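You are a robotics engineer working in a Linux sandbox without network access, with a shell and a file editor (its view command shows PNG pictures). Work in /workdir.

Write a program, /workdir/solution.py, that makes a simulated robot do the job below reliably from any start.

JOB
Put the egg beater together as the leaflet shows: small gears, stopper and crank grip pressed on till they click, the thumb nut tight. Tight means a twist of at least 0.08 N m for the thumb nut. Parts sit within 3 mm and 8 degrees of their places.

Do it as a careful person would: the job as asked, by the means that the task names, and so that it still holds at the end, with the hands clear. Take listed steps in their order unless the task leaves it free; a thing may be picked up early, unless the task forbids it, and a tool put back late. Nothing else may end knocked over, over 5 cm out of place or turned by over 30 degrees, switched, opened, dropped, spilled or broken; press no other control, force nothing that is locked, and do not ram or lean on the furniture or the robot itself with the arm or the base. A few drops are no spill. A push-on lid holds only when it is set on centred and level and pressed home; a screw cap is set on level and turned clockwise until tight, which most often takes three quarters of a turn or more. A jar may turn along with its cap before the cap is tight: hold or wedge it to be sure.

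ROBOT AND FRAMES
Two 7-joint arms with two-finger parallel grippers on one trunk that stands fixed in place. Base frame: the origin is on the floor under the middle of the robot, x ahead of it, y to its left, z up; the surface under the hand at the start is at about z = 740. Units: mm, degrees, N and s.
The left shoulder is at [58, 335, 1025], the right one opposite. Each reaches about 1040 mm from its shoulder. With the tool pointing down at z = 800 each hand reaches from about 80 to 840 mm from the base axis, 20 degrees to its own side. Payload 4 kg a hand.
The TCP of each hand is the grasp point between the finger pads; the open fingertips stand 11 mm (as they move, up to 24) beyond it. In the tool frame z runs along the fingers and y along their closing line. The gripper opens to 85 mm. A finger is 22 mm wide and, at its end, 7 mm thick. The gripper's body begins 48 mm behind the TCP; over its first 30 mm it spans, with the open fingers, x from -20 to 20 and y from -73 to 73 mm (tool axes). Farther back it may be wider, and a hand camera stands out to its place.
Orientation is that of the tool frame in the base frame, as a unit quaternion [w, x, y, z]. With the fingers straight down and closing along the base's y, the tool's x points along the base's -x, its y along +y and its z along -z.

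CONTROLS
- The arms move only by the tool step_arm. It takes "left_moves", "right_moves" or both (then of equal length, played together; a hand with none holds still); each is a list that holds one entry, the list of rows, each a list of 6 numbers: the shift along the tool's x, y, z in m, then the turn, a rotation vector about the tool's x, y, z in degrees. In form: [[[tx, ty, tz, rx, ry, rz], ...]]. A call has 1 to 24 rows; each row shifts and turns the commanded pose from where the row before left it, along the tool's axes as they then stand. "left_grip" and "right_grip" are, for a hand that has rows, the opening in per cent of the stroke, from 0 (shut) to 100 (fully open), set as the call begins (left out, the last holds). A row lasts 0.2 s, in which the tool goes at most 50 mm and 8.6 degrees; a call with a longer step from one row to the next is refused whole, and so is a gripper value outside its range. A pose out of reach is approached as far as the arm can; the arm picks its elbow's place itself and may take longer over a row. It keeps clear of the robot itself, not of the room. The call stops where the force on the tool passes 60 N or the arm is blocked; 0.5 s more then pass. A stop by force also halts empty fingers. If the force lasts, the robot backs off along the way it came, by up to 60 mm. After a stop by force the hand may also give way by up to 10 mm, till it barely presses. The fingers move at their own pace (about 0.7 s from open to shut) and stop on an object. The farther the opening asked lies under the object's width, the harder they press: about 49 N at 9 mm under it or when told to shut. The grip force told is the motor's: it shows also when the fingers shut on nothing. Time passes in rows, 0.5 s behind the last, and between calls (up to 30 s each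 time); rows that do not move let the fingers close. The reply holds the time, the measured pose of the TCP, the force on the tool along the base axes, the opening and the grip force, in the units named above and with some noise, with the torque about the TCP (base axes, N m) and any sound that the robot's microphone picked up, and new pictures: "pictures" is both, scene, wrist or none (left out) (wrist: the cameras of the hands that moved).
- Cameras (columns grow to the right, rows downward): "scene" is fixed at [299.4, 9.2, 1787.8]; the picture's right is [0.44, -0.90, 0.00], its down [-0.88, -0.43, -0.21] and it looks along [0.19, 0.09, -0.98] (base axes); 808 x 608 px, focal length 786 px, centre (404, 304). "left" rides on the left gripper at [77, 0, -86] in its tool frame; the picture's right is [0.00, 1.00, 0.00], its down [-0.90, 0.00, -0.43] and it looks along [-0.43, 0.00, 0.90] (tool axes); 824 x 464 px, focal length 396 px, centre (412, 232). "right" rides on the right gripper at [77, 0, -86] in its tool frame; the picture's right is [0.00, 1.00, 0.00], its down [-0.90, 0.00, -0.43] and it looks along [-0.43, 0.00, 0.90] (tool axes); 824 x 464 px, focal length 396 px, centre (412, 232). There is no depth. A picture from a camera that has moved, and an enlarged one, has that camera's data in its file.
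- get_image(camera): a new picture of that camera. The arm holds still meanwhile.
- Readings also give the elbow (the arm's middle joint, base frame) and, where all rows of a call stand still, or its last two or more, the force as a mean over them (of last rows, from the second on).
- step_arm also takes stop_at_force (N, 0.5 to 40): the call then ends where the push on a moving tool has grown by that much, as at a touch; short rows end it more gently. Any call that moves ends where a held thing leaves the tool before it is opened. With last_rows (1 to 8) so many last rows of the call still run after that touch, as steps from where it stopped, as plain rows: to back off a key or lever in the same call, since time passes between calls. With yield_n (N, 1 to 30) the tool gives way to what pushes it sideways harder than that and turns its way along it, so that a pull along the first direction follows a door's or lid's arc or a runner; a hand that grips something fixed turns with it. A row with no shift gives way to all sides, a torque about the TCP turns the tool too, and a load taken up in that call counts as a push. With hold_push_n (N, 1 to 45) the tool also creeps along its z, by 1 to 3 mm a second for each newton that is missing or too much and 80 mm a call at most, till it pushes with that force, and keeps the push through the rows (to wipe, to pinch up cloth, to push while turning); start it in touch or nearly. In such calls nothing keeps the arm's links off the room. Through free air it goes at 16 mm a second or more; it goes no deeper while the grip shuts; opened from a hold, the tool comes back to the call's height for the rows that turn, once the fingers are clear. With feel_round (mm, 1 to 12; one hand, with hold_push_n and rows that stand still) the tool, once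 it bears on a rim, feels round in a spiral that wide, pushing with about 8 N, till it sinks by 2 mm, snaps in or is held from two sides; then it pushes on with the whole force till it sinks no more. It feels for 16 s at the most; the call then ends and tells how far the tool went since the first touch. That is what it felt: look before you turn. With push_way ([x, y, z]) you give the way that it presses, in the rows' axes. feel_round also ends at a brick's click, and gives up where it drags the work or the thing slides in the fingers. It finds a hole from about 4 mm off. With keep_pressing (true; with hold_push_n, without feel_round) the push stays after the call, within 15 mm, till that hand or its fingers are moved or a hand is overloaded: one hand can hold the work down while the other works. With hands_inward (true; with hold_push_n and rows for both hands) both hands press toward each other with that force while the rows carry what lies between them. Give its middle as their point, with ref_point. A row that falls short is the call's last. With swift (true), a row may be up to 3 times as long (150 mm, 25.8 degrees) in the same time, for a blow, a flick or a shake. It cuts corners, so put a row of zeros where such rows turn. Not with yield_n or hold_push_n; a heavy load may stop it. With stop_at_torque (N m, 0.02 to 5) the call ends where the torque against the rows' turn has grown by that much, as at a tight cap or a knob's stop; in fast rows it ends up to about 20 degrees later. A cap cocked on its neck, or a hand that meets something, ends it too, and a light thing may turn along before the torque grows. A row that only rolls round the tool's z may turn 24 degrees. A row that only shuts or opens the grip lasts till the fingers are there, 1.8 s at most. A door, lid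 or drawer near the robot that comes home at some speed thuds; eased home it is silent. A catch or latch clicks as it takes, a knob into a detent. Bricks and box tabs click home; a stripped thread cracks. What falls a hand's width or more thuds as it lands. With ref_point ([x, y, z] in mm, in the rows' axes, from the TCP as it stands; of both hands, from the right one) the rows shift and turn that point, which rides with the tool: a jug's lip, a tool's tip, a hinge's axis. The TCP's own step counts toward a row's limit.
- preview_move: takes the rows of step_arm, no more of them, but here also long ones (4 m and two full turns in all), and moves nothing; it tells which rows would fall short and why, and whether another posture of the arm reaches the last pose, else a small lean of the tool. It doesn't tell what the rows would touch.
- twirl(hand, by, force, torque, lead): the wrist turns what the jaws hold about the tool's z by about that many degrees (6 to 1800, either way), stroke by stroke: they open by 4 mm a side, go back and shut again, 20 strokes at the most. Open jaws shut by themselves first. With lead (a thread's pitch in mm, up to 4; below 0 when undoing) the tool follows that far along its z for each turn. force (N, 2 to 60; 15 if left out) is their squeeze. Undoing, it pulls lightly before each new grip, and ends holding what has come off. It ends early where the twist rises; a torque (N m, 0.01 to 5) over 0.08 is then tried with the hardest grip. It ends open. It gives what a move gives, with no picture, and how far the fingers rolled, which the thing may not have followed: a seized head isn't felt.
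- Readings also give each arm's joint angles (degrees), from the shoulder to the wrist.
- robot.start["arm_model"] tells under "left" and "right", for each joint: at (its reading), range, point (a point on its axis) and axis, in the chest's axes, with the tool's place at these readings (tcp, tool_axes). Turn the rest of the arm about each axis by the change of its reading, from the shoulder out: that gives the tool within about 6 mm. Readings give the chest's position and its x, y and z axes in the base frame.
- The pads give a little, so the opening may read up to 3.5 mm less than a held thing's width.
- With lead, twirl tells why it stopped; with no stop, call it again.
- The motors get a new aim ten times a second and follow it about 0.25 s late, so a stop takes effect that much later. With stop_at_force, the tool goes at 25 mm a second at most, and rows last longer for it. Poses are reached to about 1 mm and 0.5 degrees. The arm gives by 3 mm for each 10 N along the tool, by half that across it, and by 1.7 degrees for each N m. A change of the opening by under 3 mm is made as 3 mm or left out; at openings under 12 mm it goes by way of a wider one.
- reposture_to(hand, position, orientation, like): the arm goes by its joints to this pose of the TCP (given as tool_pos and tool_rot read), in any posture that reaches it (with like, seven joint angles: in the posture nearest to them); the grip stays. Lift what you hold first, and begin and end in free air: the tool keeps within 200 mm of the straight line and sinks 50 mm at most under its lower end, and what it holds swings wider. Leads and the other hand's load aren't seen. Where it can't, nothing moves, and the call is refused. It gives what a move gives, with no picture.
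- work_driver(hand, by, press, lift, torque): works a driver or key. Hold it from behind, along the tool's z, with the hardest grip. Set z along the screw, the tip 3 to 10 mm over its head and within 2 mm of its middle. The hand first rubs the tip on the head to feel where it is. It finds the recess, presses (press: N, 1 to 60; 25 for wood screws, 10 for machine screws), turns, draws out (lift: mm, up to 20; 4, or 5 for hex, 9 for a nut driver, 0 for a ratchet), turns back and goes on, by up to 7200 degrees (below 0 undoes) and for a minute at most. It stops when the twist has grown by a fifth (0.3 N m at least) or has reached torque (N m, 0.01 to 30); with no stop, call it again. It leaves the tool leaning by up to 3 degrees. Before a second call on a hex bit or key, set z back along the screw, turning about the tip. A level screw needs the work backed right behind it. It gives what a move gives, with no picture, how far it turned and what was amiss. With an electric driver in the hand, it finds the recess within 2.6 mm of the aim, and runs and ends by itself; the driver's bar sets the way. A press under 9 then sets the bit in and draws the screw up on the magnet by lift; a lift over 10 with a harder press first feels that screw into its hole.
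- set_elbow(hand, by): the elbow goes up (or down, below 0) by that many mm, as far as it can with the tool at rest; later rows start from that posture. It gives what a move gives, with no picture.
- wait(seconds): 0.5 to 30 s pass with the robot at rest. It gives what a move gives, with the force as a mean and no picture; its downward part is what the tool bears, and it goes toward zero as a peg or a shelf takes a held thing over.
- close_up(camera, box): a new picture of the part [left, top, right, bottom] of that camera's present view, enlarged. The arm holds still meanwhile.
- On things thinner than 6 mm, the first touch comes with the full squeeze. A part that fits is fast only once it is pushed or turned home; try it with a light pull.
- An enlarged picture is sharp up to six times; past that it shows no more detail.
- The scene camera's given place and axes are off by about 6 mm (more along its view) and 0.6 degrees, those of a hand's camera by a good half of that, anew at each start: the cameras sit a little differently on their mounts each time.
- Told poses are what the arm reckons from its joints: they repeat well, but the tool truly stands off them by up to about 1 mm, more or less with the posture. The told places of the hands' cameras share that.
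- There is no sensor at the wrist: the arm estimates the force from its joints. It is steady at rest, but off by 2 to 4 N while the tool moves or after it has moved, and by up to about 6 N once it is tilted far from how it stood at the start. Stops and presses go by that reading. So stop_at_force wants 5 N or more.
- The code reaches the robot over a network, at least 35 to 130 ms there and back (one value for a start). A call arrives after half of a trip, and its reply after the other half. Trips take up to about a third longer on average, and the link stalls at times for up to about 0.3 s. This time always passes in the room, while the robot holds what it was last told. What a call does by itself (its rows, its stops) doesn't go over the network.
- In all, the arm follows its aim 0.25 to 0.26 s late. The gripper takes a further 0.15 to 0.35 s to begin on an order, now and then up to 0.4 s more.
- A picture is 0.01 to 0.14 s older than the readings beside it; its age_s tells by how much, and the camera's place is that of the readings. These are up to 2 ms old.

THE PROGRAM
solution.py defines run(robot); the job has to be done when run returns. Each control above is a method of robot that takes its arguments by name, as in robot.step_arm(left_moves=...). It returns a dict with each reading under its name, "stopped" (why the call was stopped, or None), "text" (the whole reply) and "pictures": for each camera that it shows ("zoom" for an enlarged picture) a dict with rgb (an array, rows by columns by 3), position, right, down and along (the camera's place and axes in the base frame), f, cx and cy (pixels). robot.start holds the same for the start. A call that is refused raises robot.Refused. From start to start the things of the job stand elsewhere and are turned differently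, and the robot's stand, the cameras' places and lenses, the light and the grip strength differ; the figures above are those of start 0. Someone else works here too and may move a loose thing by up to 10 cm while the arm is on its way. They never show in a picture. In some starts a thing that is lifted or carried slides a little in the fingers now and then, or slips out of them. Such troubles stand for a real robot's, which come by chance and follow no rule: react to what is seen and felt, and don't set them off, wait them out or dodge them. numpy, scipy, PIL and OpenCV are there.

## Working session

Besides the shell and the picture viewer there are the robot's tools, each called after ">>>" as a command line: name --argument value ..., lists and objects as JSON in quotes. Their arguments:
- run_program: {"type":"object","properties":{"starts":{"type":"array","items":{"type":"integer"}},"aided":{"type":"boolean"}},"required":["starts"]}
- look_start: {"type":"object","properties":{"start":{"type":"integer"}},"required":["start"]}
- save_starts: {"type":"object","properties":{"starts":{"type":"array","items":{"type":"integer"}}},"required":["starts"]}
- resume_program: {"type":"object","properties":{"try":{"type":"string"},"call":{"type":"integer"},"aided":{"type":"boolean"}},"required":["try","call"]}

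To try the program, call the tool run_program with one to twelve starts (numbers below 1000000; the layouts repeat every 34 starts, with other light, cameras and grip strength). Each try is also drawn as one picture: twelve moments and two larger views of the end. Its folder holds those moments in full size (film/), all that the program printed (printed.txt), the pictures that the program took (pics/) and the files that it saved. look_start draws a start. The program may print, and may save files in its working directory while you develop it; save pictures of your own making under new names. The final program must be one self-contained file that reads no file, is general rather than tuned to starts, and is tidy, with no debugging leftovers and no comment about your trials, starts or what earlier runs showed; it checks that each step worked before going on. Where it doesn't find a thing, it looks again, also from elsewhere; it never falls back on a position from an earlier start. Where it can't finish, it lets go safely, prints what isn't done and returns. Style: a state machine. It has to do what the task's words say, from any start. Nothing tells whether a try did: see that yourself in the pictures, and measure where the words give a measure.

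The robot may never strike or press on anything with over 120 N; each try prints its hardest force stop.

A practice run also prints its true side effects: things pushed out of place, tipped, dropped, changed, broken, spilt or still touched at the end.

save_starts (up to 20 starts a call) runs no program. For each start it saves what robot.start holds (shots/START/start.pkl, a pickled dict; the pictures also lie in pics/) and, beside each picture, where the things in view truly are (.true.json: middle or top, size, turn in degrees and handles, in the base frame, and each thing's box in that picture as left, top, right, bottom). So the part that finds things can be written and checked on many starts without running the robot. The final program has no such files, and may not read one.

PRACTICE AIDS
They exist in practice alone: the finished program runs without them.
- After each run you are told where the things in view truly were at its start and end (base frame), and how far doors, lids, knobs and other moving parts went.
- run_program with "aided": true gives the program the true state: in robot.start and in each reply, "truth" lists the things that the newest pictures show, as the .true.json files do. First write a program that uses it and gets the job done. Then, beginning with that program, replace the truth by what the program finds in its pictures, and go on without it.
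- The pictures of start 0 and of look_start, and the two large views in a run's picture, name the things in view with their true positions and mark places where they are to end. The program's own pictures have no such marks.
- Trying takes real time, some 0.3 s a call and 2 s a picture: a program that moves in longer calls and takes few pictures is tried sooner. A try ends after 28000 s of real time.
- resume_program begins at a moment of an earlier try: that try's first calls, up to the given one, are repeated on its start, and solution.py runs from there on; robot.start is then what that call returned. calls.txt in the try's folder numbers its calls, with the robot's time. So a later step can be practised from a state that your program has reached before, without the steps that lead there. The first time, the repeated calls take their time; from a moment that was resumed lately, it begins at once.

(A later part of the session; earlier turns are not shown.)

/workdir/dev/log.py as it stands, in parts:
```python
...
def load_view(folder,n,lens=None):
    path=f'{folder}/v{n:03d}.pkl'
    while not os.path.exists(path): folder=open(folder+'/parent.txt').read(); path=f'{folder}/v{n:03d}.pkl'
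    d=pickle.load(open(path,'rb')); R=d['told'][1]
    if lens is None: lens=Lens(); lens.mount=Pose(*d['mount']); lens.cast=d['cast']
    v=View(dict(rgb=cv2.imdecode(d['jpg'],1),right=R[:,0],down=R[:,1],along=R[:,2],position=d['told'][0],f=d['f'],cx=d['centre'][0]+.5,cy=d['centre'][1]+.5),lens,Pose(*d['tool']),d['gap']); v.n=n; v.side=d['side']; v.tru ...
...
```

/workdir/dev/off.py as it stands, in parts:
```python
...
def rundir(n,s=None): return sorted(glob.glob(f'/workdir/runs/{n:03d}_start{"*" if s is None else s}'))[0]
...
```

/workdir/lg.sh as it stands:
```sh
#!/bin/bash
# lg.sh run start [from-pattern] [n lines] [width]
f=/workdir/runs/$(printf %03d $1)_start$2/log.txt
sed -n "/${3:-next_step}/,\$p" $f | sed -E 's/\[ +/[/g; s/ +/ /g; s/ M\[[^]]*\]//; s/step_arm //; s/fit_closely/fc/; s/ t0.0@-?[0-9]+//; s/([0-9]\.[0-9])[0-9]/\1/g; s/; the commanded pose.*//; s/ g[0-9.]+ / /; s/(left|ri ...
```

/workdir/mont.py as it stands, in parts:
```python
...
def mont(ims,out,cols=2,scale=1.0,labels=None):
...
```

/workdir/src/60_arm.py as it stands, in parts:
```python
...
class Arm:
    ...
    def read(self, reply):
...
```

```bash
cd /workdir; cat src/40_kit.py; cat dev/log.py dev/off.py
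```

```text
# ---------------------------------------------------------------------------
# The kit and what stands round it
# ---------------------------------------------------------------------------

TABLE = 740.0
MAT_THICKNESS = 8.0
MAT = TABLE + MAT_THICKNESS
MAT_HALF = np.array([170.0, 367.5])
WHISK_X = 44.0
FILLER = (69.0, -40.0)
CRANK_LENGTH = 58.0
DECK_OVER_TUB = 85.0
THREAD_PITCH = 1.25


def mat_shape():
    shape = Shape(180)
    shape.rounded_outline(*MAT_HALF, 20, MAT_THICKNESS, 60)
    shape.block((*-MAT_HALF, 0), (*MAT_HALF, MAT_THICKNESS))
    return shape


def leaflet_shape():
    """The leaflet leans back from its foot, which lies along y."""
    shape = Shape(360)
    corners = [(0, -210, 2.4), (0, 210, 2.4), (150, 210, 262), (150, -210, 262)]
    for a, b in zip(corners, corners[1:] + corners[:1]):
        shape.line(a, b, 40)
    for step in range(12):
        shape.block((12.5 * step - 3, -215, 22 * step), (200, 215, 22 * step + 26), opaque=False)
    return shape


def stand_shape():
    shape = Shape(180)
    shape.outline(rectangle(80, 30), 69, 24)
    shape.outline(rectangle(80, 30), 63.5, 8)
    shape.block((-80, -30, 63.5), (80, 30, 69))
    shape.block((-80, -34, 0), (80, 34, 6))
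    for side in (-1, 1):
        shape.bore(21.1, 63.5, 69, (40 * side, 0), 40)
        shape.block((76 * side - 4, -30, 0), (76 * side + 4, 30, 63.5))
    return shape


def tub_shape():
    shape = Shape(180)
    shape.rounded_outline(85, 55, 15, 78.5, 20)
    shape.rounded_outline(82.6, 52.6, 12.6, 78.5, 20)
    shape.rounded_outline(80, 50, 10, 0.3, 20)
    for side in (-1, 1):
        shape.block((-85, 53.7 * side - 1.3, 0), (85, 53.7 * side + 1.3, 80), opaque=False)
        shape.block((83.7 * side - 1.3, -55, 0), (83.7 * side + 1.3, 55, 80), opaque=False)
    return shape


def plate_shape():
    """The deck's bare plate, which shows whatever is built on it. The origin is the middle of the top face."""
    shape = Shape(360)
    shape.outline(rectangle(87, 60), 0, 24)
    shape.outline(rectangle(87, 60), -4.8, 12)
    shape.block((-87, -60, -4.8), (87, 60, 0))
    return shape


def deck_shape():
    shape = plate_shape()
    shape.block((-80, -50, -11), (80, 50, -4.8), opaque=False)
    for side in (-1, 1):
        shape.bore(21, -4.8, 0, (WHISK_X * side, 0), 40)
    shape.bore(7.9, -4.8, 0, FILLER, 20)
    shape.lathe([(12, 0), (12, 4)], count=24, flank=2)
    shape.lathe([(7, 4), (7, 30.7), (6, 31.7)], count=20, rims=(1, 2), flank=8)
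    shape.lathe([(4, 31.7), (4, 40.7), (3, 41.7)], count=12, rims=(2,), flank=3)
    return shape


def whisk_shape(spin_period=0):
    """The origin is under the flange; the stub points along z."""
    shape = Shape(spin_period)
    shape.lathe([(18.5, -5), (20.35, -3), (20.35, 0), (23.95, 0), (23.95, 3.7)], rims=(0, 1, 3, 4), count=48, flank=2)
    shape.lathe([(4, 3.7), (4, 15), (3, 16)], count=16, rims=(1, 2), flank=6)
    shape.lathe([(1.9, -58), (1.9, -5)], rims=(), flank=20)
    shape.bulk([(6, -62), (13, -54), (13, -26), (11, -19), (6, -10)])
    return shape


def with_gear(shape, z):
    shape.cog(12, 12.05, 15.64, 3.9, 2.35, z, z + 12.4)
    shape.bore(4.4, z, z + 12.4, count=32)
    return shape


def stopper_shape():
    shape = Shape()
    shape.lathe([(5.9, 0), (7.6, 1.7), (7.6, 5), (12, 5), (12, 17), (11, 18)], rims=(0, 1, 3, 4))
    return shape


def wheel_shape():
    """The crank points along x."""
    shape = Shape(360)
    shape.cog(26, 28.17, 31.68, 4.3, 2.3, 0, 10.85)
    shape.lathe([(14.9, 10.85), (14.9, 18.9)], flank=2)
    shape.bore(7.41, 0, 18.9, count=32)
    shape.block((10, -6.7, 14.5), (65.8, 6.7, 18))
    for z in (14.5, 18):
        shape.line((65.8, -6.7, z), (65.8, 6.7, z), 4)
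        for y in (-6.7, 6.7):
            shape.line((15, y, z), (65.8, y, z), 12)
    shape.lathe([(4, 18), (4, 31.85), (3, 32.85)], at=(CRANK_LENGTH, 0), count=16, rims=(1, 2), flank=4)
    return shape


def collar_shape():
    shape = Shape()
    shape.lathe([(12.3, 0), (13, 0.7), (13, 6.35), (12.3, 7.05)], rims=(1, 2), flank=3)
    shape.bore(7.5, 0, 7.05, count=40)
    return shape


def nut_shape():
    shape = Shape()
    shape.lathe([(15.05, 0), (15.05, 13.5), (13.05, 15.5)], flank=3)
    shape.bore(4.5, 0, 13, mouths=(0,))
    return shape


def grip_shape():
    """The bored, narrow end is at the origin."""
    shape = Shape()
    shape.lathe([(8.4, 0), (9.03, 0.65), (9.08, 14.7), (10.3, 23.4), (11.52, 32.1), (9.5, 34.1)],
                rims=(1, 4, 5), count=32, flank=6)
    shape.bore(4.36, 0, 15, mouths=(0,))
    return shape


@dataclass(frozen=True, eq=False)
class Hold:
    """A round stretch of a part that the pads can take; they come along the axis to one of some depths.

    An endwise hold has the pads on the part's two ends instead, and its depths count from the axis.
    """
    width: float
    span: tuple
    depths: tuple
    leans: tuple = tuple(range(-90, 91, 10))
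    penalty: float = 0.0
    from_below: bool = False
    endwise: bool = False

    def fills(self, gap):
        return self.width - 7.0 < gap < self.width + 3.0


@dataclass(frozen=True, eq=False)
class Kind:
    """A sort of thing; rests are the tilts at which it lies by itself on a flat top."""
    name: str
    shape: Shape
    colours: str = ""
    rests: tuple = (0,)
    holds: tuple = ()


def end_hold(low, high, depths=(5, 1.5, -2)):
    return Hold(round(high - low), (low, high), depths, penalty=2.0, endwise=True)


SLIGHT = tuple(range(-40, 41, 10))
LOW_WHISK_HOLDS = (Hold(48, (0, 3.7), (-5,), penalty=3.0),
                   Hold(48, (0, 3.7), (8.5,), penalty=3.0, from_below=True),
                   Hold(26, (-50, -26), (-26, -36), (-90, -75, -60, 60, 75, 90), 2.5, from_below=True))

MAT_KIND = Kind("mat", mat_shape())
LEAFLET = Kind("leaflet", leaflet_shape())
STAND = Kind("whisk stand", stand_shape())
TUB = Kind("tub", tub_shape())
PLATE = Kind("deck plate", plate_shape())
DECK = Kind("deck", deck_shape(), "wood", (0,), (Hold(14, (4, 30), (8,), SLIGHT),))
WHISK = Kind("whisk", whisk_shape(), "wood", (79,),
             (Hold(8, (4, 15), (5.2,)), *LOW_WHISK_HOLDS, end_hold(-5, 3.7, (-13.5,))))
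GEAR = Kind("small gear", with_gear(Shape(30), 0), "red", (0,), (Hold(31, (0, 12), (2, 5)),))
GEARED_WHISK = Kind("whisk with its gear", with_gear(whisk_shape(30), 4), "wood red", (79, 130),
                    (Hold(31, (4, 16), (6, 9)), *LOW_WHISK_HOLDS))
STOPPER = Kind("stopper", stopper_shape(), "yellow", (0, 90),
               (Hold(24, (5, 17), (6.6, 10)), Hold(24, (5, 17), (16, 13, 21), penalty=1.0, from_below=True),
                end_hold(0, 18)))
WHEEL = Kind("crank wheel", wheel_shape(), "red", (0,),
             (Hold(30, (11, 19), (12.2,), SLIGHT), Hold(63, (0, 11), (2.5, 5), SLIGHT, 0.6)))
COLLAR = Kind("collar", collar_shape(), "grey", (0,), (Hold(26, (0.7, 6.4), (1.3, 2.6)),))
NUT = Kind("thumb nut", nut_shape(), "grey", (0, 90),
           (Hold(30, (0, 13.5), (3, 6)), Hold(30, (0, 13.5), (12, 9, 18), penalty=1.0, from_below=True),
            end_hold(0, 15.5)))
GRIP = Kind("crank grip", grip_shape(), "wood", (86, 0),
            (Hold(23, (28, 32), (16, 21)), Hold(23, (20, 28), (32.5,), penalty=1.0, from_below=True), end_hold(0, 34)))


@dataclass(eq=False)
class Thing:
    kind: Kind
    pose: Pose
    built_in: bool = False

    @property
    def shape(self):
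        return self.kind.shape

    @property
    def hull(self):
        return self.pose.apply(self.shape.hull)

    @property
    def pieces(self):
        return [self.pose.apply(piece) for piece in self.shape.pieces]

    @property
    def middle(self):
        return self.pose.apply(self.shape.middle)


# ---- dev: logging
import pickle, time, builtins, io, sys, os, traceback
LOG=open('log.txt','w') if 'OFFLINE' not in globals() else sys.stdout; T0=time.time(); CALLS=[0]; TRUTH={}; NV=[0]; STOP_AFTER=None
np.set_printoptions(precision=2,suppress=True,linewidth=220)
def log(*a): builtins.print(*a,file=LOG,flush=True)
def pack(v): return dict(jpg=cv2.imencode('.png',v.rgb)[1],told=(v.told.p,v.told.R),f=v.f,centre=v.centre,tool=(v.tool.p,v.tool.R),gap=v.gap,side=getattr(v,'side',None),mount=(v.lens.mount.p,v.lens.mount.R),cast=v.lens.cast)
def ps(p): return f"{p.p} t{p.tilt:.1f}@{bearing(p.axis):.0f} y{p.yaw:.1f}"
KINDS={k.name:k for k in (MAT_KIND,LEAFLET,STAND,TUB,DECK,WHISK,GEAR,GEARED_WHISK,STOPPER,WHEEL,COLLAR,NUT,GRIP,PLATE)}
SHAPES={id(k.shape):k for k in KINDS.values()}
class Spy:
    def __init__(s,r): s._r=r; s.start=r.start; s.Refused=r.Refused
    def __getattr__(s,n):
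        f=getattr(s._r,n)
        def call(**k):
            CALLS[0]+=1
            try: r=f(**k)
            except s.Refused as e: log(f'   #{CALLS[0]} {n} REFUSED {e}'); raise
            if 'truth' in r and r.get('pictures'): TRUTH['now']=r['truth']
            opts={a:b for a,b in k.items() if not a.endswith('_moves') and a not in('position','orientation','like','push_way','hand','ref_point')}
            if n not in('preview_move','get_image','close_up'):
                side=k.get('hand') or ('left' if 'left_moves' in k else 'right')
                extra=[l for l in r['text'].split('\n') if l.strip() and not l.startswith(('left_','right_','time','chest','truth')) and 'joints allow' not in l]
                if (opts and list(opts.values())!=[100.0] and n!='reposture_to') or r['stopped'] or extra:
                    log(f"   #{CALLS[0]} {n} {side[0]} { {a[:9]:(round(b,1) if isinstance(b,float) else b) for a,b in opts.items()} } -> {np.array(r[side+'_tool_pos'])} F{np.array(r[side+'_contact_force'])} M{np.array(r[side+'_moment'])} gap {r[side+'_finger_gap']} g{r[side+'_grasp_force']}",'STOP '+r['stopped'].split(': ')[-1][:70] if r['stopped'] and 'as was asked' not in r['stopped'] else 'TOUCH' if r['stopped'] else '',' / '.join(l for l in extra if not l.startswith('stopped in row'))[:200])
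            elif n=='preview_move' and 'fall short' in r['text']: log(f'   #{CALLS[0]} preview short')
            return r
        return call
class Saver(pickle.Pickler):
    def persistent_id(s,o):
        if isinstance(o,Kind): return ('kind',o.name)
        if isinstance(o,Spy): return ('robot',)
        if isinstance(o,BaseException): return ('class','Trouble')
        if isinstance(o,Grasp): return ('grasp',)+next((k.name,i) for k in KINDS.values() if k.holds and o.hold in k.holds for i,g in enumerate(grasps(k)) if g is o)
        if isinstance(o,View): return ('view',o.n,o.lens)
        if isinstance(o,type) and globals().get(o.__name__) is o and o.__name__ not in('Rotation',): return ('class',o.__name__)
class Loader(pickle.Unpickler):
    def persistent_load(s,i):
        if i[0]=='kind': return KINDS[i[1]]
        if i[0]=='robot': return s.robot
        if i[0]=='grasp': return grasps(KINDS[i[1]])[i[2]]
        if i[0]=='class': return globals()[i[1]]
        if i[0]=='view': return load_view(s.folder,i[1],i[2])
def load_view(folder,n,lens=None):
    path=f'{folder}/v{n:03d}.pkl'
    while not os.path.exists(path): folder=open(folder+'/parent.txt').read(); path=f'{folder}/v{n:03d}.pkl'
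    d=pickle.load(open(path,'rb')); R=d['told'][1]
    if lens is None: lens=Lens(); lens.mount=Pose(*d['mount']); lens.cast=d['cast']
    v=View(dict(rgb=cv2.imdecode(d['jpg'],1),right=R[:,0],down=R[:,1],along=R[:,2],position=d['told'][0],f=d['f'],cx=d['centre'][0]+.5,cy=d['centre'][1]+.5),lens,Pose(*d['tool']),d['gap']); v.n=n; v.side=d['side']; v.truth=d.get('truth'); return v
class FakeStart: start=pickle.load(open('/workdir/shots/0/start.pkl','rb'))
def load_state(folder,call,robot):
    l=Loader(open(f'{folder}/s{call:04d}.pkl','rb')); l.robot=robot; l.folder=folder
    name,nv,job=l.load()
    for a in job.arms: a.force=np.zeros(3); a.outstretched=Arm(FakeStart,a.side,job.world).outstretched
    return name,nv,job
_look=Arm.look
def look(self,*a,**k):
    v=_look(self,*a,**k); NV[0]+=1; v.n=NV[0]; v.side=self.side
    pickle.dump(dict(pack(v),truth=TRUTH.get('now')),open(f'v{v.n:03d}.pkl','wb')); return v
Arm.look=look
QUIET=[1 if 'OFFLINE' in globals() else 0]
def spy_on(name,text):
    f=globals()[name]
    def g(*a,**k):
        QUIET[0]+=1
        try: r=f(*a,**k)
        finally: QUIET[0]-=1
        if not QUIET[0]: log('   '+name,text(r,*a,**k))
        return r
    globals()[name]=g
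def gdesc(g): t=g.holding[0]; return f"{'S' if t.angle(g.taking[0])>1 else ''}w{g.hold.width}{'b' if g.hold.from_below else ''}L{angle_between(t.axis,UP if g.hold.from_below else -UP)*(-1 if t.R[2,0]<0 else 1):.0f}"
def vs(views): return 'v'+','.join(str(v.n) for v in views[:4])
for _n in('fit','fit_closely'): spy_on(_n,lambda r,shape,pose,views,reach,freedom=FREE,*a,**k: f"{SHAPES[id(shape)].name} {vs(views)} f{freedom.shape[1]} {ps(r[0])} d{r[0].p-pose.p} a{r[0].angle(pose):.1f} ok {r[1]:.2f}")
spy_on('recognise',lambda r,kind,near,spread,views,*a,**k: f"{kind.name} {vs(views)} {r[1]:.2f} {r[0] and ps(r[0].pose)}")
spy_on('find_large',lambda r,kind,*a,**k: f"{kind.name} {r[1]:.2f} {ps(r[0].pose)}")
spy_on('find_parts',lambda r,kind,*a,**k: f"{kind.name} {[(ps(t.pose),round(m,2)) for t,m in r]}")
spy_on('calibrate',lambda r,shape,pose,views: f"{ps(r[0])} {r[1]:.2f} mount {views[0].lens.mount.p} {np.degrees(Rotation.from_matrix(views[0].lens.mount.R).as_rotvec())}")
def _state(name):
    f=getattr(Assembly,name)
    def g(self,*a):
        extra=''
        if name=='pick': p=self.plan; extra=f"{p.arm.side} cost {p.cost:.1f} {gdesc(p.grasp)} relay {self.relaying} way {p.way_out} tool-tilt {angle_between((self.part.pose@p.taking).axis,-UP):.0f}"
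        if name=='recover': extra='TROUBLE '+str(self.trouble)[:200]+' at '+' '.join(f'{f.name}:{f.lineno}' for f in traceback.extract_tb(self.trouble.__traceback__)[1:] if f.name!='g')
        if name=='judge': extra=f'offset {np.array(self.work.offset(self.step))} tilt {self.part.pose.tilt:.1f} fastened {self.step.fastened}'
        log(f"== {name} @{CALLS[0]} t{time.time()-T0:.0f}",self.step.name if self.step else '',extra,*a)
        if not os.path.exists(f's{CALLS[0]:04d}.pkl'): Saver(open(f's{CALLS[0]:04d}.pkl','wb')).dump((name,NV[0],self))
        if STOP_AFTER and name=='next_step' and any(s.done and STOP_AFTER in s.name for s in self.work.steps): return None
        return f(self,*a)
    g.raw=f; g.__name__=name; setattr(Assembly,name,g)
for _n in 'survey calibrate look_afresh take_stock next_step search_seat locate choose_grasp sight_tub pick lay_down carry align set_down press tighten check judge review finish recover look_it_over'.split():
    if hasattr(Assembly,_n): _state(_n)
_height=Assembly.height
def height(self):
    h=_height(self); log(f'   height {h:.2f}'); return h
Assembly.height=height
def run(robot):
    try: Assembly(Spy(robot)).run()
    except Exception: log(traceback.format_exc()); builtins.print(traceback.format_exc()[-300:])
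    log('real',time.time()-T0)
# offline: exec(open('/workdir/dev/off.py').read())
OFFLINE=True
exec(open('/workdir/dev/vt.py').read()); load_all(); load('dev/log.py')
class FakeRobot:
    Refused=RuntimeError
    def __init__(s,n=0): s.start=pickle.load(open(f'/workdir/shots/{n%34}/start.pkl','rb'))
def rundir(n,s=None): return sorted(glob.glob(f'/workdir/runs/{n:03d}_start{"*" if s is None else s}'))[0]
def state(d,call): return load_state(d,call,FakeRobot())[2]
def show(views,things,out='/workdir/v/a.png',cols=2,scale=1.0,tol=0.3): mont([draw(v,[(t.shape,t.pose) for t in things],tol) for v in views],out,cols,scale,[v.n for v in views])
import re
def stock(d):
    l=Loader(open(d+'/stock.pkl','rb')); l.robot=FakeRobot(); l.folder=d; job=l.load()[2]
    for m in list(re.finditer(r'fit (deck|whisk stand) v\[(.*?)\] L',open(d+'/log.txt').read())):
        th=job.world.the(KINDS[m[1]]); V=[load_view(d,n) for n in eval(m[2])]; lens=job.arms[V[0].side=='right'].lens
        for v in V: v.lens=lens
        th.pose=calibrate(th.shape,Pose((*th.pose.p[:2],759 if th.kind is DECK else 748)).spun(th.pose.yaw),V)[0]
    return job
def cases(kinds=None,runs=(14,)):
    for d in sorted(sum([glob.glob(f'/workdir/runs/{r:03d}_*') for r in runs],[])):
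        if not os.path.exists(d+'/parts.pkl'): continue
        job=stock(d)
        for name,t,ns in pickle.load(open(d+'/parts.pkl','rb')):
            if kinds is None or KINDS[name] in kinds:
                V=[load_view(d,n) for n in ns]
                for v in V: v.lens=job.arms[v.side=='right'].lens
                yield d,job,KINDS[name],t,V
```

```bash
cd /workdir; ./lg.sh 29 45 '== pick.*thumb nut' 110 190
```

```text
== pick @527 t1393 thumb nut tight right cost 1.1 w30L20 relay False way [0. 0. 1.] tool-tilt 20
 #529 r {'g': 47.1} -> [576.3 -331.5 819.2] F[-0.7 -0.7 0.9] gap 40.4 
 fc thumb nut v103 f3 [563.9 -343.9 748.0] y0.4 d[0.2 -0.1 0. ] a0.0 ok 0.9
 #532 r {'stop_at_f': 9.0} -> [566.3 -341.2 776.3] F[-1.1 -0.6 1.1] gap 40.4 
 #533 r {'g': 0.0} -> [566.1 -341.4 777.6] F[-1.3 -1. 3.3] gap 30.0 
== align @537 t1410 thumb nut tight 
 fc thumb nut v104 f5 [748.8 -96.1 888.8] t6.0@17 y134.5 d[2.4 1.3 5.9] a17.5 ok 0.6
 fc thumb nut v104 f5 [748.5 -95.8 885.0] t4.0@168 y160.1 d[2.1 1.6 2.1] a9.8 ok 0.6
 fc deck v105 f3 [746.7 -97.7 833. ] y90.9 d[-0.1 0.0 0. ] a0.0 ok 0.9
 fit deck v105 f4 [746.8 -97.6 832.5] y90.9 d[0.0 0.0 -0.4] a0.0 ok 0.9
 height 13.6
 #546 r {'stop_at_f': 8.0} -> [743.6 -100.9 901.7] F[-1.3 -0.2 2.2] gap 29.5 TOUCH 
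 height 9.5
 #547 r {'stop_at_f': 8.0} -> [743.1 -100.9 901.8] F[-0.8 -1.1 1.8] gap 29.5 TOUCH 
 height 9.5
 #548 r {'stop_at_f': 12.0} -> [743.7 -100.6 901.7] F[-3. -0.6 10. ] gap 29.5 
 height 9.5
 #553 r {'stop_at_f': 8.0} -> [745. -99.5 901.8] F[-1.1 -0.9 1.2] gap 29.5 TOUCH 
 height 9.6
 #554 r {'stop_at_f': 8.0} -> [744.7 -99.5 901.6] F[-2.9 -0.6 8.6] gap 29.5 
 height 9.4
 height 9.5
 #559 r {'stop_at_f': 8.0} -> [743. -99.3 901.7] F[-1. -1.2 2. ] gap 29.5 TOUCH 
 height 9.5
 #560 r {'stop_at_f': 8.0} -> [743.1 -99.2 901.7] F[-1.2 -1.5 2.1] gap 29.5 TOUCH 
 height 9.5
 #561 r {'stop_at_f': 12.0} -> [743.1 -99.2 901.6] F[-2.5 -1.3 9.7] gap 29.5 
 height 9.4
 height 9.5
 #566 r {'stop_at_f': 8.0} -> [741.8 -99.3 901.6] F[-2.3 -0.8 7.1] gap 29.2 
 height 9.4
 height 9.5
 #571 r {'stop_at_f': 8.0} -> [743. -101.9 901.7] F[-1.4 -1.3 5.8] gap 29.2 
 height 9.5
 height 9.4
 #576 r {'stop_at_f': 8.0} -> [743.3 -102. 901.8] F[-0.6 -1. 6.4] gap 29.2 
 height 9.6
 #581 r {'stop_at_f': 8.0} -> [744.8 -100.4 902. ] F[-1.1 -1. 0.8] gap 29.2 TOUCH 
 height 9.8
 #582 r {'stop_at_f': 8.0} -> [744.4 -100.4 901.9] F[-1.7 -0.8 0.7] gap 29.2 TOUCH 
 height 9.7
 #583 r {'stop_at_f': 12.0} -> [744.6 -100.4 901.9] F[-3.8 -1.4 8.3] gap 29.2 
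 height 9.7
== align @586 t1557 thumb nut tight 
 fc thumb nut v106 f5 [745.6 -99.9 878.4] t0.3@133 y146.8 d[-1.1 -0.1 -1.3] a4.1 ok 0.8
 fc deck v107 f3 [746.4 -97.5 833. ] y81.7 d[-0.4 0.0 0. ] a9.2 ok 0.5
 fit deck v107 f4 [746.8 -96.4 830.5] y81.7 d[0.3 1.0 -2.4] a0.0 ok 0.6
 height 15.7
 #592 r {'stop_at_f': 8.0} -> [744.9 -98.3 907.3] F[-2.3 -3. 17.3] gap 29.2 
 height 15.7
== align @594 t1577 thumb nut tight 
 fc thumb nut v108 f5 [745.3 -94.9 878.2] t0.3@-83 y150.0 d[-0.4 -0.2 -0.3] a1.3 ok 0.8
 fc deck v109 f3 [745.4 -98.2 833. ] y84.1 d[-1.3 -1.7 0. ] a2.4 ok 0.5
 fit deck v109 f4 [745.4 -97.6 834. ] y84.1 d[-0.0 0.5 1. ] a0.0 ok 0.4
 find_large deck plate 0.6 [645.1 -58.8 830.5] y105.2
 fc deck v110,111 f3 [648.0 -59.2 833. ] y107.1 d[2.9 -0.3 0. ] a1.9 ok 0.4
 fit deck v110,111 f4 [648.0 -59.3 833.4] y107.1 d[0.0 -0.1 0.4] a0.0 ok 0.3
== recover @603 t1610 thumb nut tight TROUBLE the deck is not to be seen level on the tub at align:2284 find:2065
== lay_down @603 t1610 thumb nut tight 
 #606 r {} -> [477.9 -87.5 851.4] F[-1.6 -0.6 6.8] gap 29.5 STOP the force on the tool passed its limit at 83 N (the readings are from stops so far: 1, the hardest at 83 N
 #607 r {'stop_at_f': 8.0} -> [477.8 -87.8 851.4] F[-1.1 -0.9 2.1] gap 29.5 TOUCH stops so far: 1, the hardest at 83 N
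 #608 r {'g': 46.5} -> [477.8 -87.7 851.3] F[-0.9 0.4 0.5] gap 39.1 stops so far: 1, the hardest at 83 N
 #609 r {} -> [486.1 -78.5 894.9] F[-0.1 -0.8 0.7] gap 39.1 stops so far: 1, the hardest at 83 N
== look_afresh @609 t1647 thumb nut tight 
 #611 r {'g': 100.0} -> [570.5 -101.5 1058.7] F[-1.1 0.3 0.3] gap 85.2 stops so far: 1, the hardest at 83 N
 #614 r {'g': 100.0} -> [671.1 -156.4 1050.7] F[-2.1 -0.1 0.9] gap 85.2 stops so far: 1, the hardest at 83 N
 find_large deck plate 0.4 [750.3 -103.0 830.5] y90.7
 fc deck v112,113 f3 [645.5 -59.4 833. ] y104.4 d[0.4 -0.6 0. ] a0.8 ok 0.0
 fit deck v112,113 f4 [646.0 -59.0 829.5] y103.6 d[0.4 0.4 -3.4] a0.9 ok 0.0
== recover @615 t1657 thumb nut tight TROUBLE the deck is not to be seen level on the tub at look_afresh:2125 find:2065
== look_afresh @615 t1657 thumb nut tight 
 #617 r {'g': 100.0} -> [670.5 -157.3 1052.1] F[-1.1 -0.1 1. ] gap 85.2 stops so far: 1, the hardest at 83 N
 #620 r {'g': 100.0} -> [587.8 -23.5 1064.9] F[-0.6 -1.6 1.1] gap 85.2 stops so far: 1, the hardest at 83 N
 find_large deck plate 0.5 [736.5 -97.8 830.5] y89.9
 fc deck v114,115 f3 [737.3 -98.6 833. ] y90.6 d[0.7 -0.7 0. ] a0.7 ok 0.3
 fit deck v114,115 f4 [737.3 -98.6 833.0] y90.7 d[0.0 -0.0 0.0] a0.1 ok 0.3
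== recover @621 t1663 thumb nut tight TROUBLE the deck is not to be seen level on the tub at look_afresh:2125 find:2065
== look_afresh @621 t1663 thumb nut tight 
 #623 r {'g': 100.0} -> [679.5 -64.2 1063.6] F[-1.3 -0.2 1.5] gap 85.2 stops so far: 1, the hardest at 83 N
 #626 r {'g': 100.0} -> [708.9 -196.5 1051.5] F[-0.2 -0.1 1.7] gap 85.2 stops so far: 1, the hardest at 83 N
 find_large deck plate 0.5 [754.0 -97.2 830.5] y89.3
 fc deck v116,117 f3 [737.3 -97.4 833. ] y88.9 d[0.8 0.4 0. ] a1.0 ok 0.2
 fit deck v116,117 f4 [737.1 -97.7 833.4] y89.0 d[-0.2 -0.3 0.4] a0.0 ok 0.2
== recover @627 t1671 thumb nut tight TROUBLE the deck is not to be seen level on the tub at look_afresh:2125 find:2065
== look_afresh @627 t1671 thumb nut tight 
 #629 r {'g': 100.0} -> [709.3 -195.1 1051.7] F[-0.3 -0.6 1.3] gap 85.2 stops so far: 1, the hardest at 83 N
 #632 r {'g': 100.0} -> [678.6 -63.4 1065.4] F[-0.4 -0.2 0.8] gap 85.2 stops so far: 1, the hardest at 83 N
 find_large deck plate 0.5 [754. -97.4 830.5] y89.5
 fc deck v118,119 f3 [754.1 -97.1 833. ] y89.4 d[0.1 0.3 0. ] a0.1 ok 0.3
 fit deck v118,119 f4 [754.1 -96.3 830.8] y89.4 d[-0.0 0.8 -2.1] a0.1 ok 0.3
== recover @633 t1677 thumb nut tight TROUBLE the deck is not to be seen level on the tub at look_afresh:2125 find:2065
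== look_afresh @633 t1677 thumb nut tight 
 #635 r {'g': 100.0} -> [696.9 -62.9 1065. ] F[-1.6 -0.1 2. ] gap 85.2 stops so far: 1, the hardest at 83 N
 #638 r {'g': 100.0} -> [720.9 -210.8 1041.8] F[-1.2 0.4 1.7] gap 85.2 stops so far: 1, the hardest at 83 N
 find_large deck plate 0.5 [755.6 -107.5 830.5] y95.5
 fc deck v120,121 f3 [756.0 -109.2 833. ] y94.5 d[0.3 -1.7 0. ] a1.0 ok 0.2
 fit deck v120,121 f4 [755.8 -109.3 834.4] y94.2 d[-0.1 -0.0 1.4] a0.3 ok 0.2
== recover @639 t1683 thumb nut tight TROUBLE the deck is not to be seen level on the tub at look_afresh:2125 find:2065
== finish @639 t1683 thumb nut tight 
 #641 r {} -> [379.5 -520.4 1070.3] F[-1.3 0.3 1.2] gap 85.2 stops so far: 1, the hardest at 83 N
real 1686.623785209656
```

```bash
cd /workdir; sed -n '/== align @537/,/== recover @603/p' runs/029_start45/log.txt | cut -c1-200 | head -70; cat > /tmp/a.py <<'E'
exec(open('/workdir/dev/off.py').read())
d=rundir(29,45)
V=[load_view(d,n) for n in (104,105,106,107,108,109)]
for v in V: print(v.n,[(t['name'],t['centre'],t.get('yaw'),t.get('tilt')) for t in v.truth if any(k in t['name'] for k in ('nut','deck'))], v.tool.p)
mont([v.rgb for v in V],'/workdir/v/a.png',2,0.8,[v.n for v in V])
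E
python3 /tmp/a.py
```

```text
== align @537 t1410 thumb nut tight 
   fit_closely thumb nut v104 f5 [748.81 -96.15 888.86] t6.0@17 y134.5 d[2.46 1.36 5.99] a17.5 ok 0.65
   fit_closely thumb nut v104 f5 [748.53 -95.87 885.04] t4.0@168 y160.1 d[2.18 1.63 2.18] a9.8 ok 0.68
   fit_closely deck v105 f3 [746.79 -97.71 833.  ] t0.0@0 y90.9 d[-0.1   0.04  0.  ] a0.0 ok 0.94
   fit deck v105 f4 [746.84 -97.64 832.58] t0.0@0 y90.9 d[ 0.05  0.07 -0.42] a0.0 ok 0.94
== set_down @542 t1418 thumb nut tight 
   height 13.62
   height 13.62
   #546 step_arm r {'stop_at_f': 8.0} -> [ 743.6 -100.9  901.7] F[-1.3 -0.2  2.2] M[-0.15  0.05 -0.02] gap 29.5 g42.7 TOUCH 
   height 9.50
   #547 step_arm r {'stop_at_f': 8.0} -> [ 743.1 -100.9  901.8] F[-0.8 -1.1  1.8] M[-0.16  0.21  0.09] gap 29.5 g42.5 TOUCH 
   height 9.58
   #548 step_arm r {'stop_at_f': 12.0} -> [ 743.7 -100.6  901.7] F[-3.  -0.6 10. ] M[-0.47  0.22  0.08] gap 29.5 g43.1  
   height 9.51
   height 9.51
   height 9.51
   #553 step_arm r {'stop_at_f': 8.0} -> [745.  -99.5 901.8] F[-1.1 -0.9  1.2] M[-0.02  0.06  0.05] gap 29.5 g42.9 TOUCH 
   height 9.63
   #554 step_arm r {'stop_at_f': 8.0} -> [744.7 -99.5 901.6] F[-2.9 -0.6  8.6] M[ 0.02  0.13 -0.01] gap 29.5 g43.1  
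   height 9.42
   height 9.50
   height 9.50
   #559 step_arm r {'stop_at_f': 8.0} -> [743.  -99.3 901.7] F[-1.  -1.2  2. ] M[ 0.2   0.01 -0.07] gap 29.5 g42.3 TOUCH 
   height 9.51
   #560 step_arm r {'stop_at_f': 8.0} -> [743.1 -99.2 901.7] F[-1.2 -1.5  2.1] M[ 0.13  0.13 -0.06] gap 29.5 g42.7 TOUCH 
   height 9.51
   #561 step_arm r {'stop_at_f': 12.0} -> [743.1 -99.2 901.6] F[-2.5 -1.3  9.7] M[-0.12  0.17 -0.11] gap 29.5 g43.2  
   height 9.43
   height 9.57
   height 9.57
   #566 step_arm r {'stop_at_f': 8.0} -> [741.8 -99.3 901.6] F[-2.3 -0.8  7.1] M[-0.14  0.16  0.09] gap 29.2 g42.1  
   height 9.40
   height 9.50
   height 9.50
   #571 step_arm r {'stop_at_f': 8.0} -> [ 743.  -101.9  901.7] F[-1.4 -1.3  5.8] M[ 0.19 -0.01  0.  ] gap 29.2 g42.7  
   height 9.50
   height 9.49
   height 9.49
   #576 step_arm r {'stop_at_f': 8.0} -> [ 743.3 -102.   901.8] F[-0.6 -1.   6.4] M[-0.11  0.23  0.12] gap 29.2 g42.9  
   height 9.64
   height 9.60
   height 9.60
   #581 step_arm r {'stop_at_f': 8.0} -> [ 744.8 -100.4  902. ] F[-1.1 -1.   0.8] M[ 0.08  0.04 -0.01] gap 29.2 g42.6 TOUCH 
   height 9.81
   #582 step_arm r {'stop_at_f': 8.0} -> [ 744.4 -100.4  901.9] F[-1.7 -0.8  0.7] M[ 0.22 -0.06 -0.07] gap 29.2 g43.1 TOUCH 
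   height 9.72
   #583 step_arm r {'stop_at_f': 12.0} -> [ 744.6 -100.4  901.9] F[-3.8 -1.4  8.3] M[ 0.22 -0.02  0.02] gap 29.2 g42.7  
   height 9.70
== carry @584 t1552 thumb nut tight 
== align @586 t1557 thumb nut tight 
   fit_closely thumb nut v106 f5 [745.61 -99.93 878.43] t0.3@133 y146.8 d[-1.11 -0.11 -1.32] a4.1 ok 0.86
   fit_closely deck v107 f3 [746.44 -97.55 833.  ] t0.0@0 y81.7 d[-0.4   0.09  0.  ] a9.2 ok 0.52
   fit deck v107 f4 [746.82 -96.47 830.58] t0.0@0 y81.7 d[ 0.38  1.09 -2.42] a0.0 ok 0.62
== set_down @591 t1568 thumb nut tight 
   height 15.75
   #592 step_arm r {'stop_at_f': 8.0} -> [744.9 -98.3 907.3] F[-2.3 -3.  17.3] M[-0.16  0.15  0.05] gap 29.2 g43.1  
   height 15.78
== carry @592 t1571 thumb nut tight 
== align @594 t1577 thumb nut tight 
   fit_closely thumb nut v108 f5 [745.39 -94.97 878.22] t0.3@-83 y150.0 d[-0.41 -0.24 -0.32] a1.3 ok 0.87
   fit_closely deck v109 f3 [745.43 -98.21 833.  ] t0.0@0 y84.1 d[-1.39 -1.74  0.  ] a2.4 ok 0.59
   fit deck v109 f4 [745.42 -97.65 834.  ] t0.0@0 y84.1 d[-0.01  0.56  1.  ] a0.0 ok 0.46
   find_large deck plate 0.67 [645.12 -58.88 830.58] t0.0@0 y105.2
   fit_closely deck v110,111 f3 [648.01 -59.26 833.  ] t0.0@0 y107.1 d[ 2.9  -0.38  0.  ] a1.9 ok 0.41
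   fit deck v110,111 f4 [648.03 -59.36 833.48] t0.0@0 y107.1 d[ 0.01 -0.11  0.48] a0.0 ok 0.39
== recover @603 t1610 thumb nut tight TROUBLE the deck is not to be seen level on the tub at align:2284 find:2065
104 [('gear deck', [747.0, -98.0, 848.0], 91.0, 0), ('thumb nut', [747.0, -97.0, 891.0], 168.0, 1)] [743.1 -98.3 912.4]
105 [('gear deck', [747.0, -98.0, 848.0], 91.0, 0), ('thumb nut', [747.0, -97.0, 891.0], 168.0, 1)] [743.1 -98.3 912.4]
106 [('gear deck', [746.0, -101.0, 854.0], 82.0, 0), ('thumb nut', [746.0, -101.0, 886.0], 153.0, 0)] [ 742.8 -101.9  907.4]
107 [('gear deck', [746.0, -101.0, 854.0], 82.0, 0), ('thumb nut', [746.0, -101.0, 886.0], 153.0, 0)] [ 742.8 -101.9  907.4]
108 [('gear deck', [746.0, -95.0, 854.0], 85.0, 0), ('thumb nut', [746.0, -95.0, 886.0], 157.0, 0)] [743.3 -97.1 907.5]
109 [('gear deck', [746.0, -95.0, 854.0], 85.0, 0), ('thumb nut', [746.0, -95.0, 886.0], 157.0, 0)] [743.3 -97.1 907.5]
```

View /workdir/v/a.png

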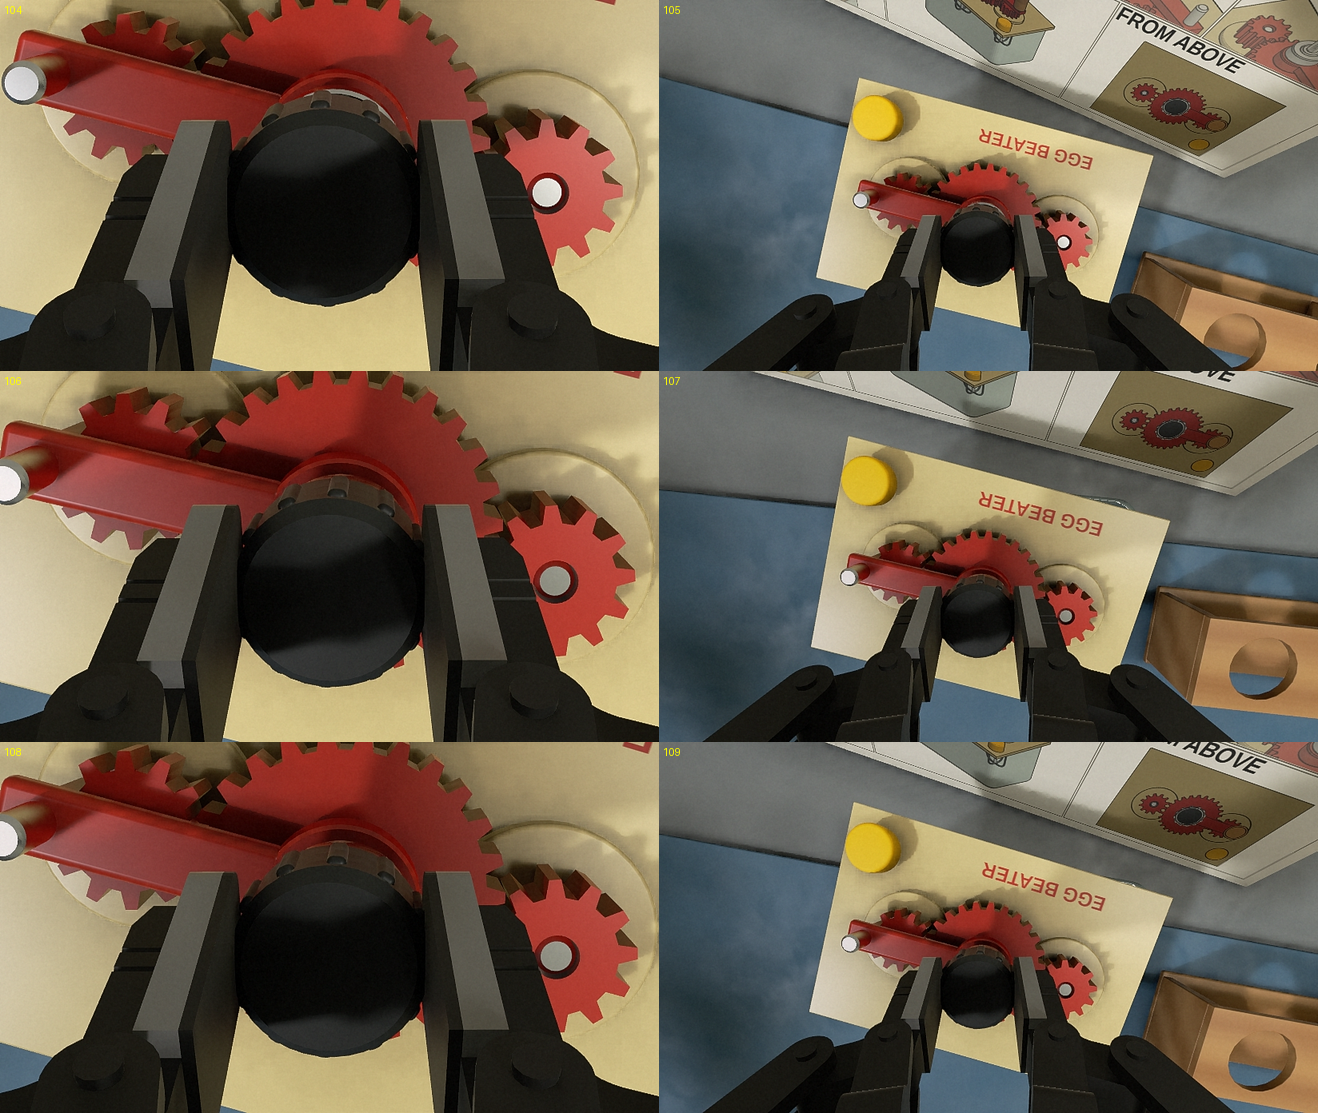

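```bash
cd /workdir; ./lg.sh 29 25 '== pick.*crank grip' 75 190
```

```text
== pick @834 t2267 crank grip pressed on left cost 2.6 w34L90 relay True way [0. 0. 1.] tool-tilt 8
 #836 l {'g': 51.8} -> [464.2 76.8 821.4] F[0.9 0.5 0. ] gap 43.9 
 fc crank grip v121 f3 [471.2 63.8 757.5] t85.7@90 y0.4 d[-0.1 -0.1 0. ] a3.3 ok 0.8
 #839 l {'stop_at_f': 9.0} -> [470.7 80.1 776.8] F[0.7 -0.4 -0.8] gap 43.9 
 #840 l {'g': 0.0} -> [470.6 80.2 776.7] F[0.7 -0.4 -0.7] gap 34.0 
== lay_down @841 t2282 crank grip pressed on 
 fc crank grip v122 f5 [532.8 104.0 780.3] t86.3@90 y1.2 d[-0.7 0.9 -1.2 ] a0.0 ok 1.0
 #845 l {'stop_at_f': 8.0} -> [533.9 118.5 777. ] F[2.1 0. 1. ] gap 34.0 TOUCH 
 height -0.2
 #846 l {'g': 51.8} -> [533.9 118.5 777. ] F[2.1 0. 0.6] gap 43.9 
== locate @847 t2295 crank grip pressed on 
 recognise crank grip v123,124 0.9 [531.9 102.5 756.7] t84.8@91 y0.9
== pick @853 t2302 crank grip pressed on left cost 4.3 w23L50 relay False way [0. 0. 1.] tool-tilt 35
 #855 l {'g': 38.8} -> [527.8 168.7 838.6] F[0.6 -4.1 0.3] gap 33.1 
 #856 l {'g': 38.8} -> [528. 171.7 813. ] F[0.3 -4.1 0.6] gap 33.1 
 fc crank grip v125 f3 [532.3 101.5 757.0] t84.8@91 y0.9 d[0.4 -1. 0.2] a0.0 ok 0.9
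 #859 l {'stop_at_f': 9.0} -> [530.4 144.5 776.4] F[0.2 -3.9 -1. ] gap 33.1 
 #860 l {'g': 0.0} -> [530.7 145. 776.4] F[0. -2.7 0. ] gap 22.3 
== align @865 t2323 crank grip pressed on 
 fc crank grip v126 f5 [547.2 -26.7 878.7] t0.6@-24 y169.0 d[-0.8 -1.4 0.8] a7.8 ok 0.9
 fc deck v127 f3 [543.7 -84.8 833. ] y86.9 d[-0.1 -2.4 0. ] a0.6 ok 1.0
 fit deck v127 f4 [543.7 -84.7 833.2 ] y86.9 d[0. 0.0 0.2 ] a0.0 ok 1.0
 fc crank wheel v127 f3 [543.4 -85.2 837.2 ] y84.3 d[-0.5 -0.5 0. ] a2.5 ok 0.5
 height 14.8
 #874 l {'stop_at_f': 8.0} -> [551.1 -10.1 913.6] F[0.9 -5.5 1.2] gap 22.3 TOUCH 
 height 12.1
 #875 l {'stop_at_f': 8.0} -> [551.4 -10. 913.5] F[0.3 -5.2 1.5] gap 22.3 TOUCH 
 height 12.1
 #876 l {'stop_at_f': 12.0} -> [551.5 -9.8 913.4] F[0.4 -5.8 1. ] gap 22.3 TOUCH 
 height 11.8
 height 15.1
 #881 l {'stop_at_f': 8.0} -> [551.5 -9.7 913.3] F[1.2 -3.9 1.1] gap 22.3 TOUCH 
 height 11.8
 #882 l {'stop_at_f': 8.0} -> [552. -9.6 913.2] F[1.9 -3.8 0.8] gap 22.3 TOUCH 
 height 11.7
 #883 l {'stop_at_f': 12.0} -> [551.9 -9.6 913.1] F[1.8 -4.4 0.3] gap 22.3 TOUCH 
 height 11.7
 height 15.2
 #887 l {'stop_at_f': 8.0} -> [550.8 -9.4 913.3] F[0.9 -5.5 1.6] gap 22.3 TOUCH 
 height 11.9
 #888 l {'stop_at_f': 8.0} -> [551. -8.9 913.4] F[0.7 -5. 1.7] gap 22.3 TOUCH 
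 height 11.9
 #889 l {'stop_at_f': 12.0} -> [551.1 -9.5 913.4] F[0.9 -5.4 1.7] gap 22.3 TOUCH 
 height 11.9
 height 13.9
 #892 l {'stop_at_f': 8.0} -> [550.1 -9.5 913.3] F[0.7 -4.8 0.7] gap 22.3 TOUCH 
 height 11.8
 #893 l {'stop_at_f': 8.0} -> [549.8 -9.1 913.3] F[0.7 -4.7 0.8] gap 22.3 TOUCH 
 height 11.9
 #894 l {'stop_at_f': 12.0} -> [550.1 -9.1 913.3] F[0.8 -4.2 0.9] gap 22.3 TOUCH 
 height 11.9
 height 14.9
 #899 l {'stop_at_f': 8.0} -> [549.5 -11.3 913.4] F[0.6 -4.8 0.6] gap 22.3 TOUCH 
 height 11.9
 #900 l {'stop_at_f': 8.0} -> [549.5 -10.9 913.3] F[0.2 -5.1 0.8] gap 22.3 TOUCH 
 height 11.8
 #901 l {'stop_at_f': 12.0} -> [549.8 -10.9 913.3] F[0.5 -5.5 0.8] gap 22.3 TOUCH 
 height 12.0
 height 14.6
 #906 l {'stop_at_f': 8.0} -> [550.8 -11.7 913. ] F[1.3 -4.8 0.7] gap 22.3 TOUCH 
 height 11.6
 #907 l {'stop_at_f': 8.0} -> [550.6 -11.8 913.1] F[1.1 -5.1 1.4] gap 22.3 TOUCH 
 height 11.6
 #908 l {'stop_at_f': 12.0} -> [550.8 -11.6 913. ] F[1.3 -5.1 1.4] gap 22.3 TOUCH 
 height 11.6
 height 14.7
 #913 l {'stop_at_f': 8.0} -> [552.5 -10.8 913.1] F[2.2 -4.5 1.9] gap 22.3 TOUCH 
 height 11.7
 #914 l {'stop_at_f': 8.0} -> [552.2 -10.7 913.2] F[1.6 -5. 1.6] gap 22.3 TOUCH 
 height 11.7
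 #915 l {'stop_at_f': 12.0} -> [552.4 -10.4 913.2] F[0.7 -4.6 1.7] gap 22.3 TOUCH 
 height 11.8
== align @918 t2441 crank grip pressed on 
 fc crank grip v128 f5 [547.9 -24.1 880.3 ] t6.1@-64 y-156.9 d[-2.1 2.9 0.9] a27.4 ok 0.8
 fc deck v129 f3 [544.0 -86. 833. ] y87.0 d[0.3 -1.2 0. ] a0.1 ok 1.0
```

```bash
cd /workdir; for d in runs/024_* runs/029_*; do echo -n "${d#runs/}: "; sed -n '/== set_down.*thumb nut/,/== check/p' $d/log.txt | grep -a "height" | awk '{print $2}' | uniq | head -8 | tr '\n' ' '; grep -a "judge.*thumb nut" $d/log.txt | sed -E 's/.*offset//' | tr '\n' ' '; echo; done
```

```text
024_start0: 13.35 7.35  [0.19 7.77] tilt 0.1 fastened False  [0.2  0.24] tilt 0.2 fastened True 
024_start10: 
024_start11: 
024_start16: 12.44 7.33  [0.34 7.44] tilt 0.5 fastened False  [0.41 0.11] tilt 1.0 fastened True 
024_start17: 12.50 7.50  [0.51 7.42] tilt 0.7 fastened False  [0.86 0.61] tilt 0.7 fastened True 
024_start23: 13.43 7.03  [0.18 8.14] tilt 0.4 fastened False  [0.34 0.53] tilt 0.3 fastened True 
024_start26: 11.75 7.06  [0.23 7.33] tilt 0.2 fastened False  [ 0.43 -0.05] tilt 0.7 fastened True 
024_start31: 13.13 7.53  [0.21 8.01] tilt 0.7 fastened False  [0.21 0.72] tilt 0.9 fastened True 
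024_start4: 
024_start5: 12.28 7.58  [0.34 8.4 ] tilt 0.8 fastened False  [0.32 0.66] tilt 0.5 fastened True 
029_start1: 12.62 7.32  [0.5  7.22] tilt 0.4 fastened False  [0.32 0.12] tilt 0.5 fastened True 
029_start15: 12.84 7.43  [0.29 7.67] tilt 0.5 fastened False  [0.32 0.02] tilt 0.5 fastened False  [0.13 0.75] tilt 0.7 fastened True 
029_start18: 12.09 7.29  [0.2  7.83] tilt 0.2 fastened False  [0.17 0.33] tilt 0.5 fastened True 
029_start2: 13.17 7.36  [0.53 8.35] tilt 0.5 fastened False  [0.42 0.48] tilt 0.7 fastened True 
029_start25: 12.85 12.64 10.84 11.15 11.04 10.94 10.53 11.56  [0.36 7.25] tilt 0.7 fastened False  [0.26 0.2 ] tilt 0.5 fastened True 
029_start28: 12.90 7.20  [0.09 7.87] tilt 0.3 fastened False  [0.31 0.09] tilt 0.5 fastened True 
029_start30: 12.81 6.93  [0.28 8.44] tilt 0.6 fastened False  [0.24 0.64] tilt 0.8 fastened True 
029_start45: 13.62 9.50 9.58 9.51 9.63 9.42 9.50 9.51 
029_start6: 11.81 7.70  [0.28 7.35] tilt 0.9 fastened False  [0.17 0.39] tilt 0.3 fastened True 
029_start7: 13.30 6.89  [0.54 7.78] tilt 1.6 fastened False  [0.3  0.29] tilt 0.9 fastened True 
```

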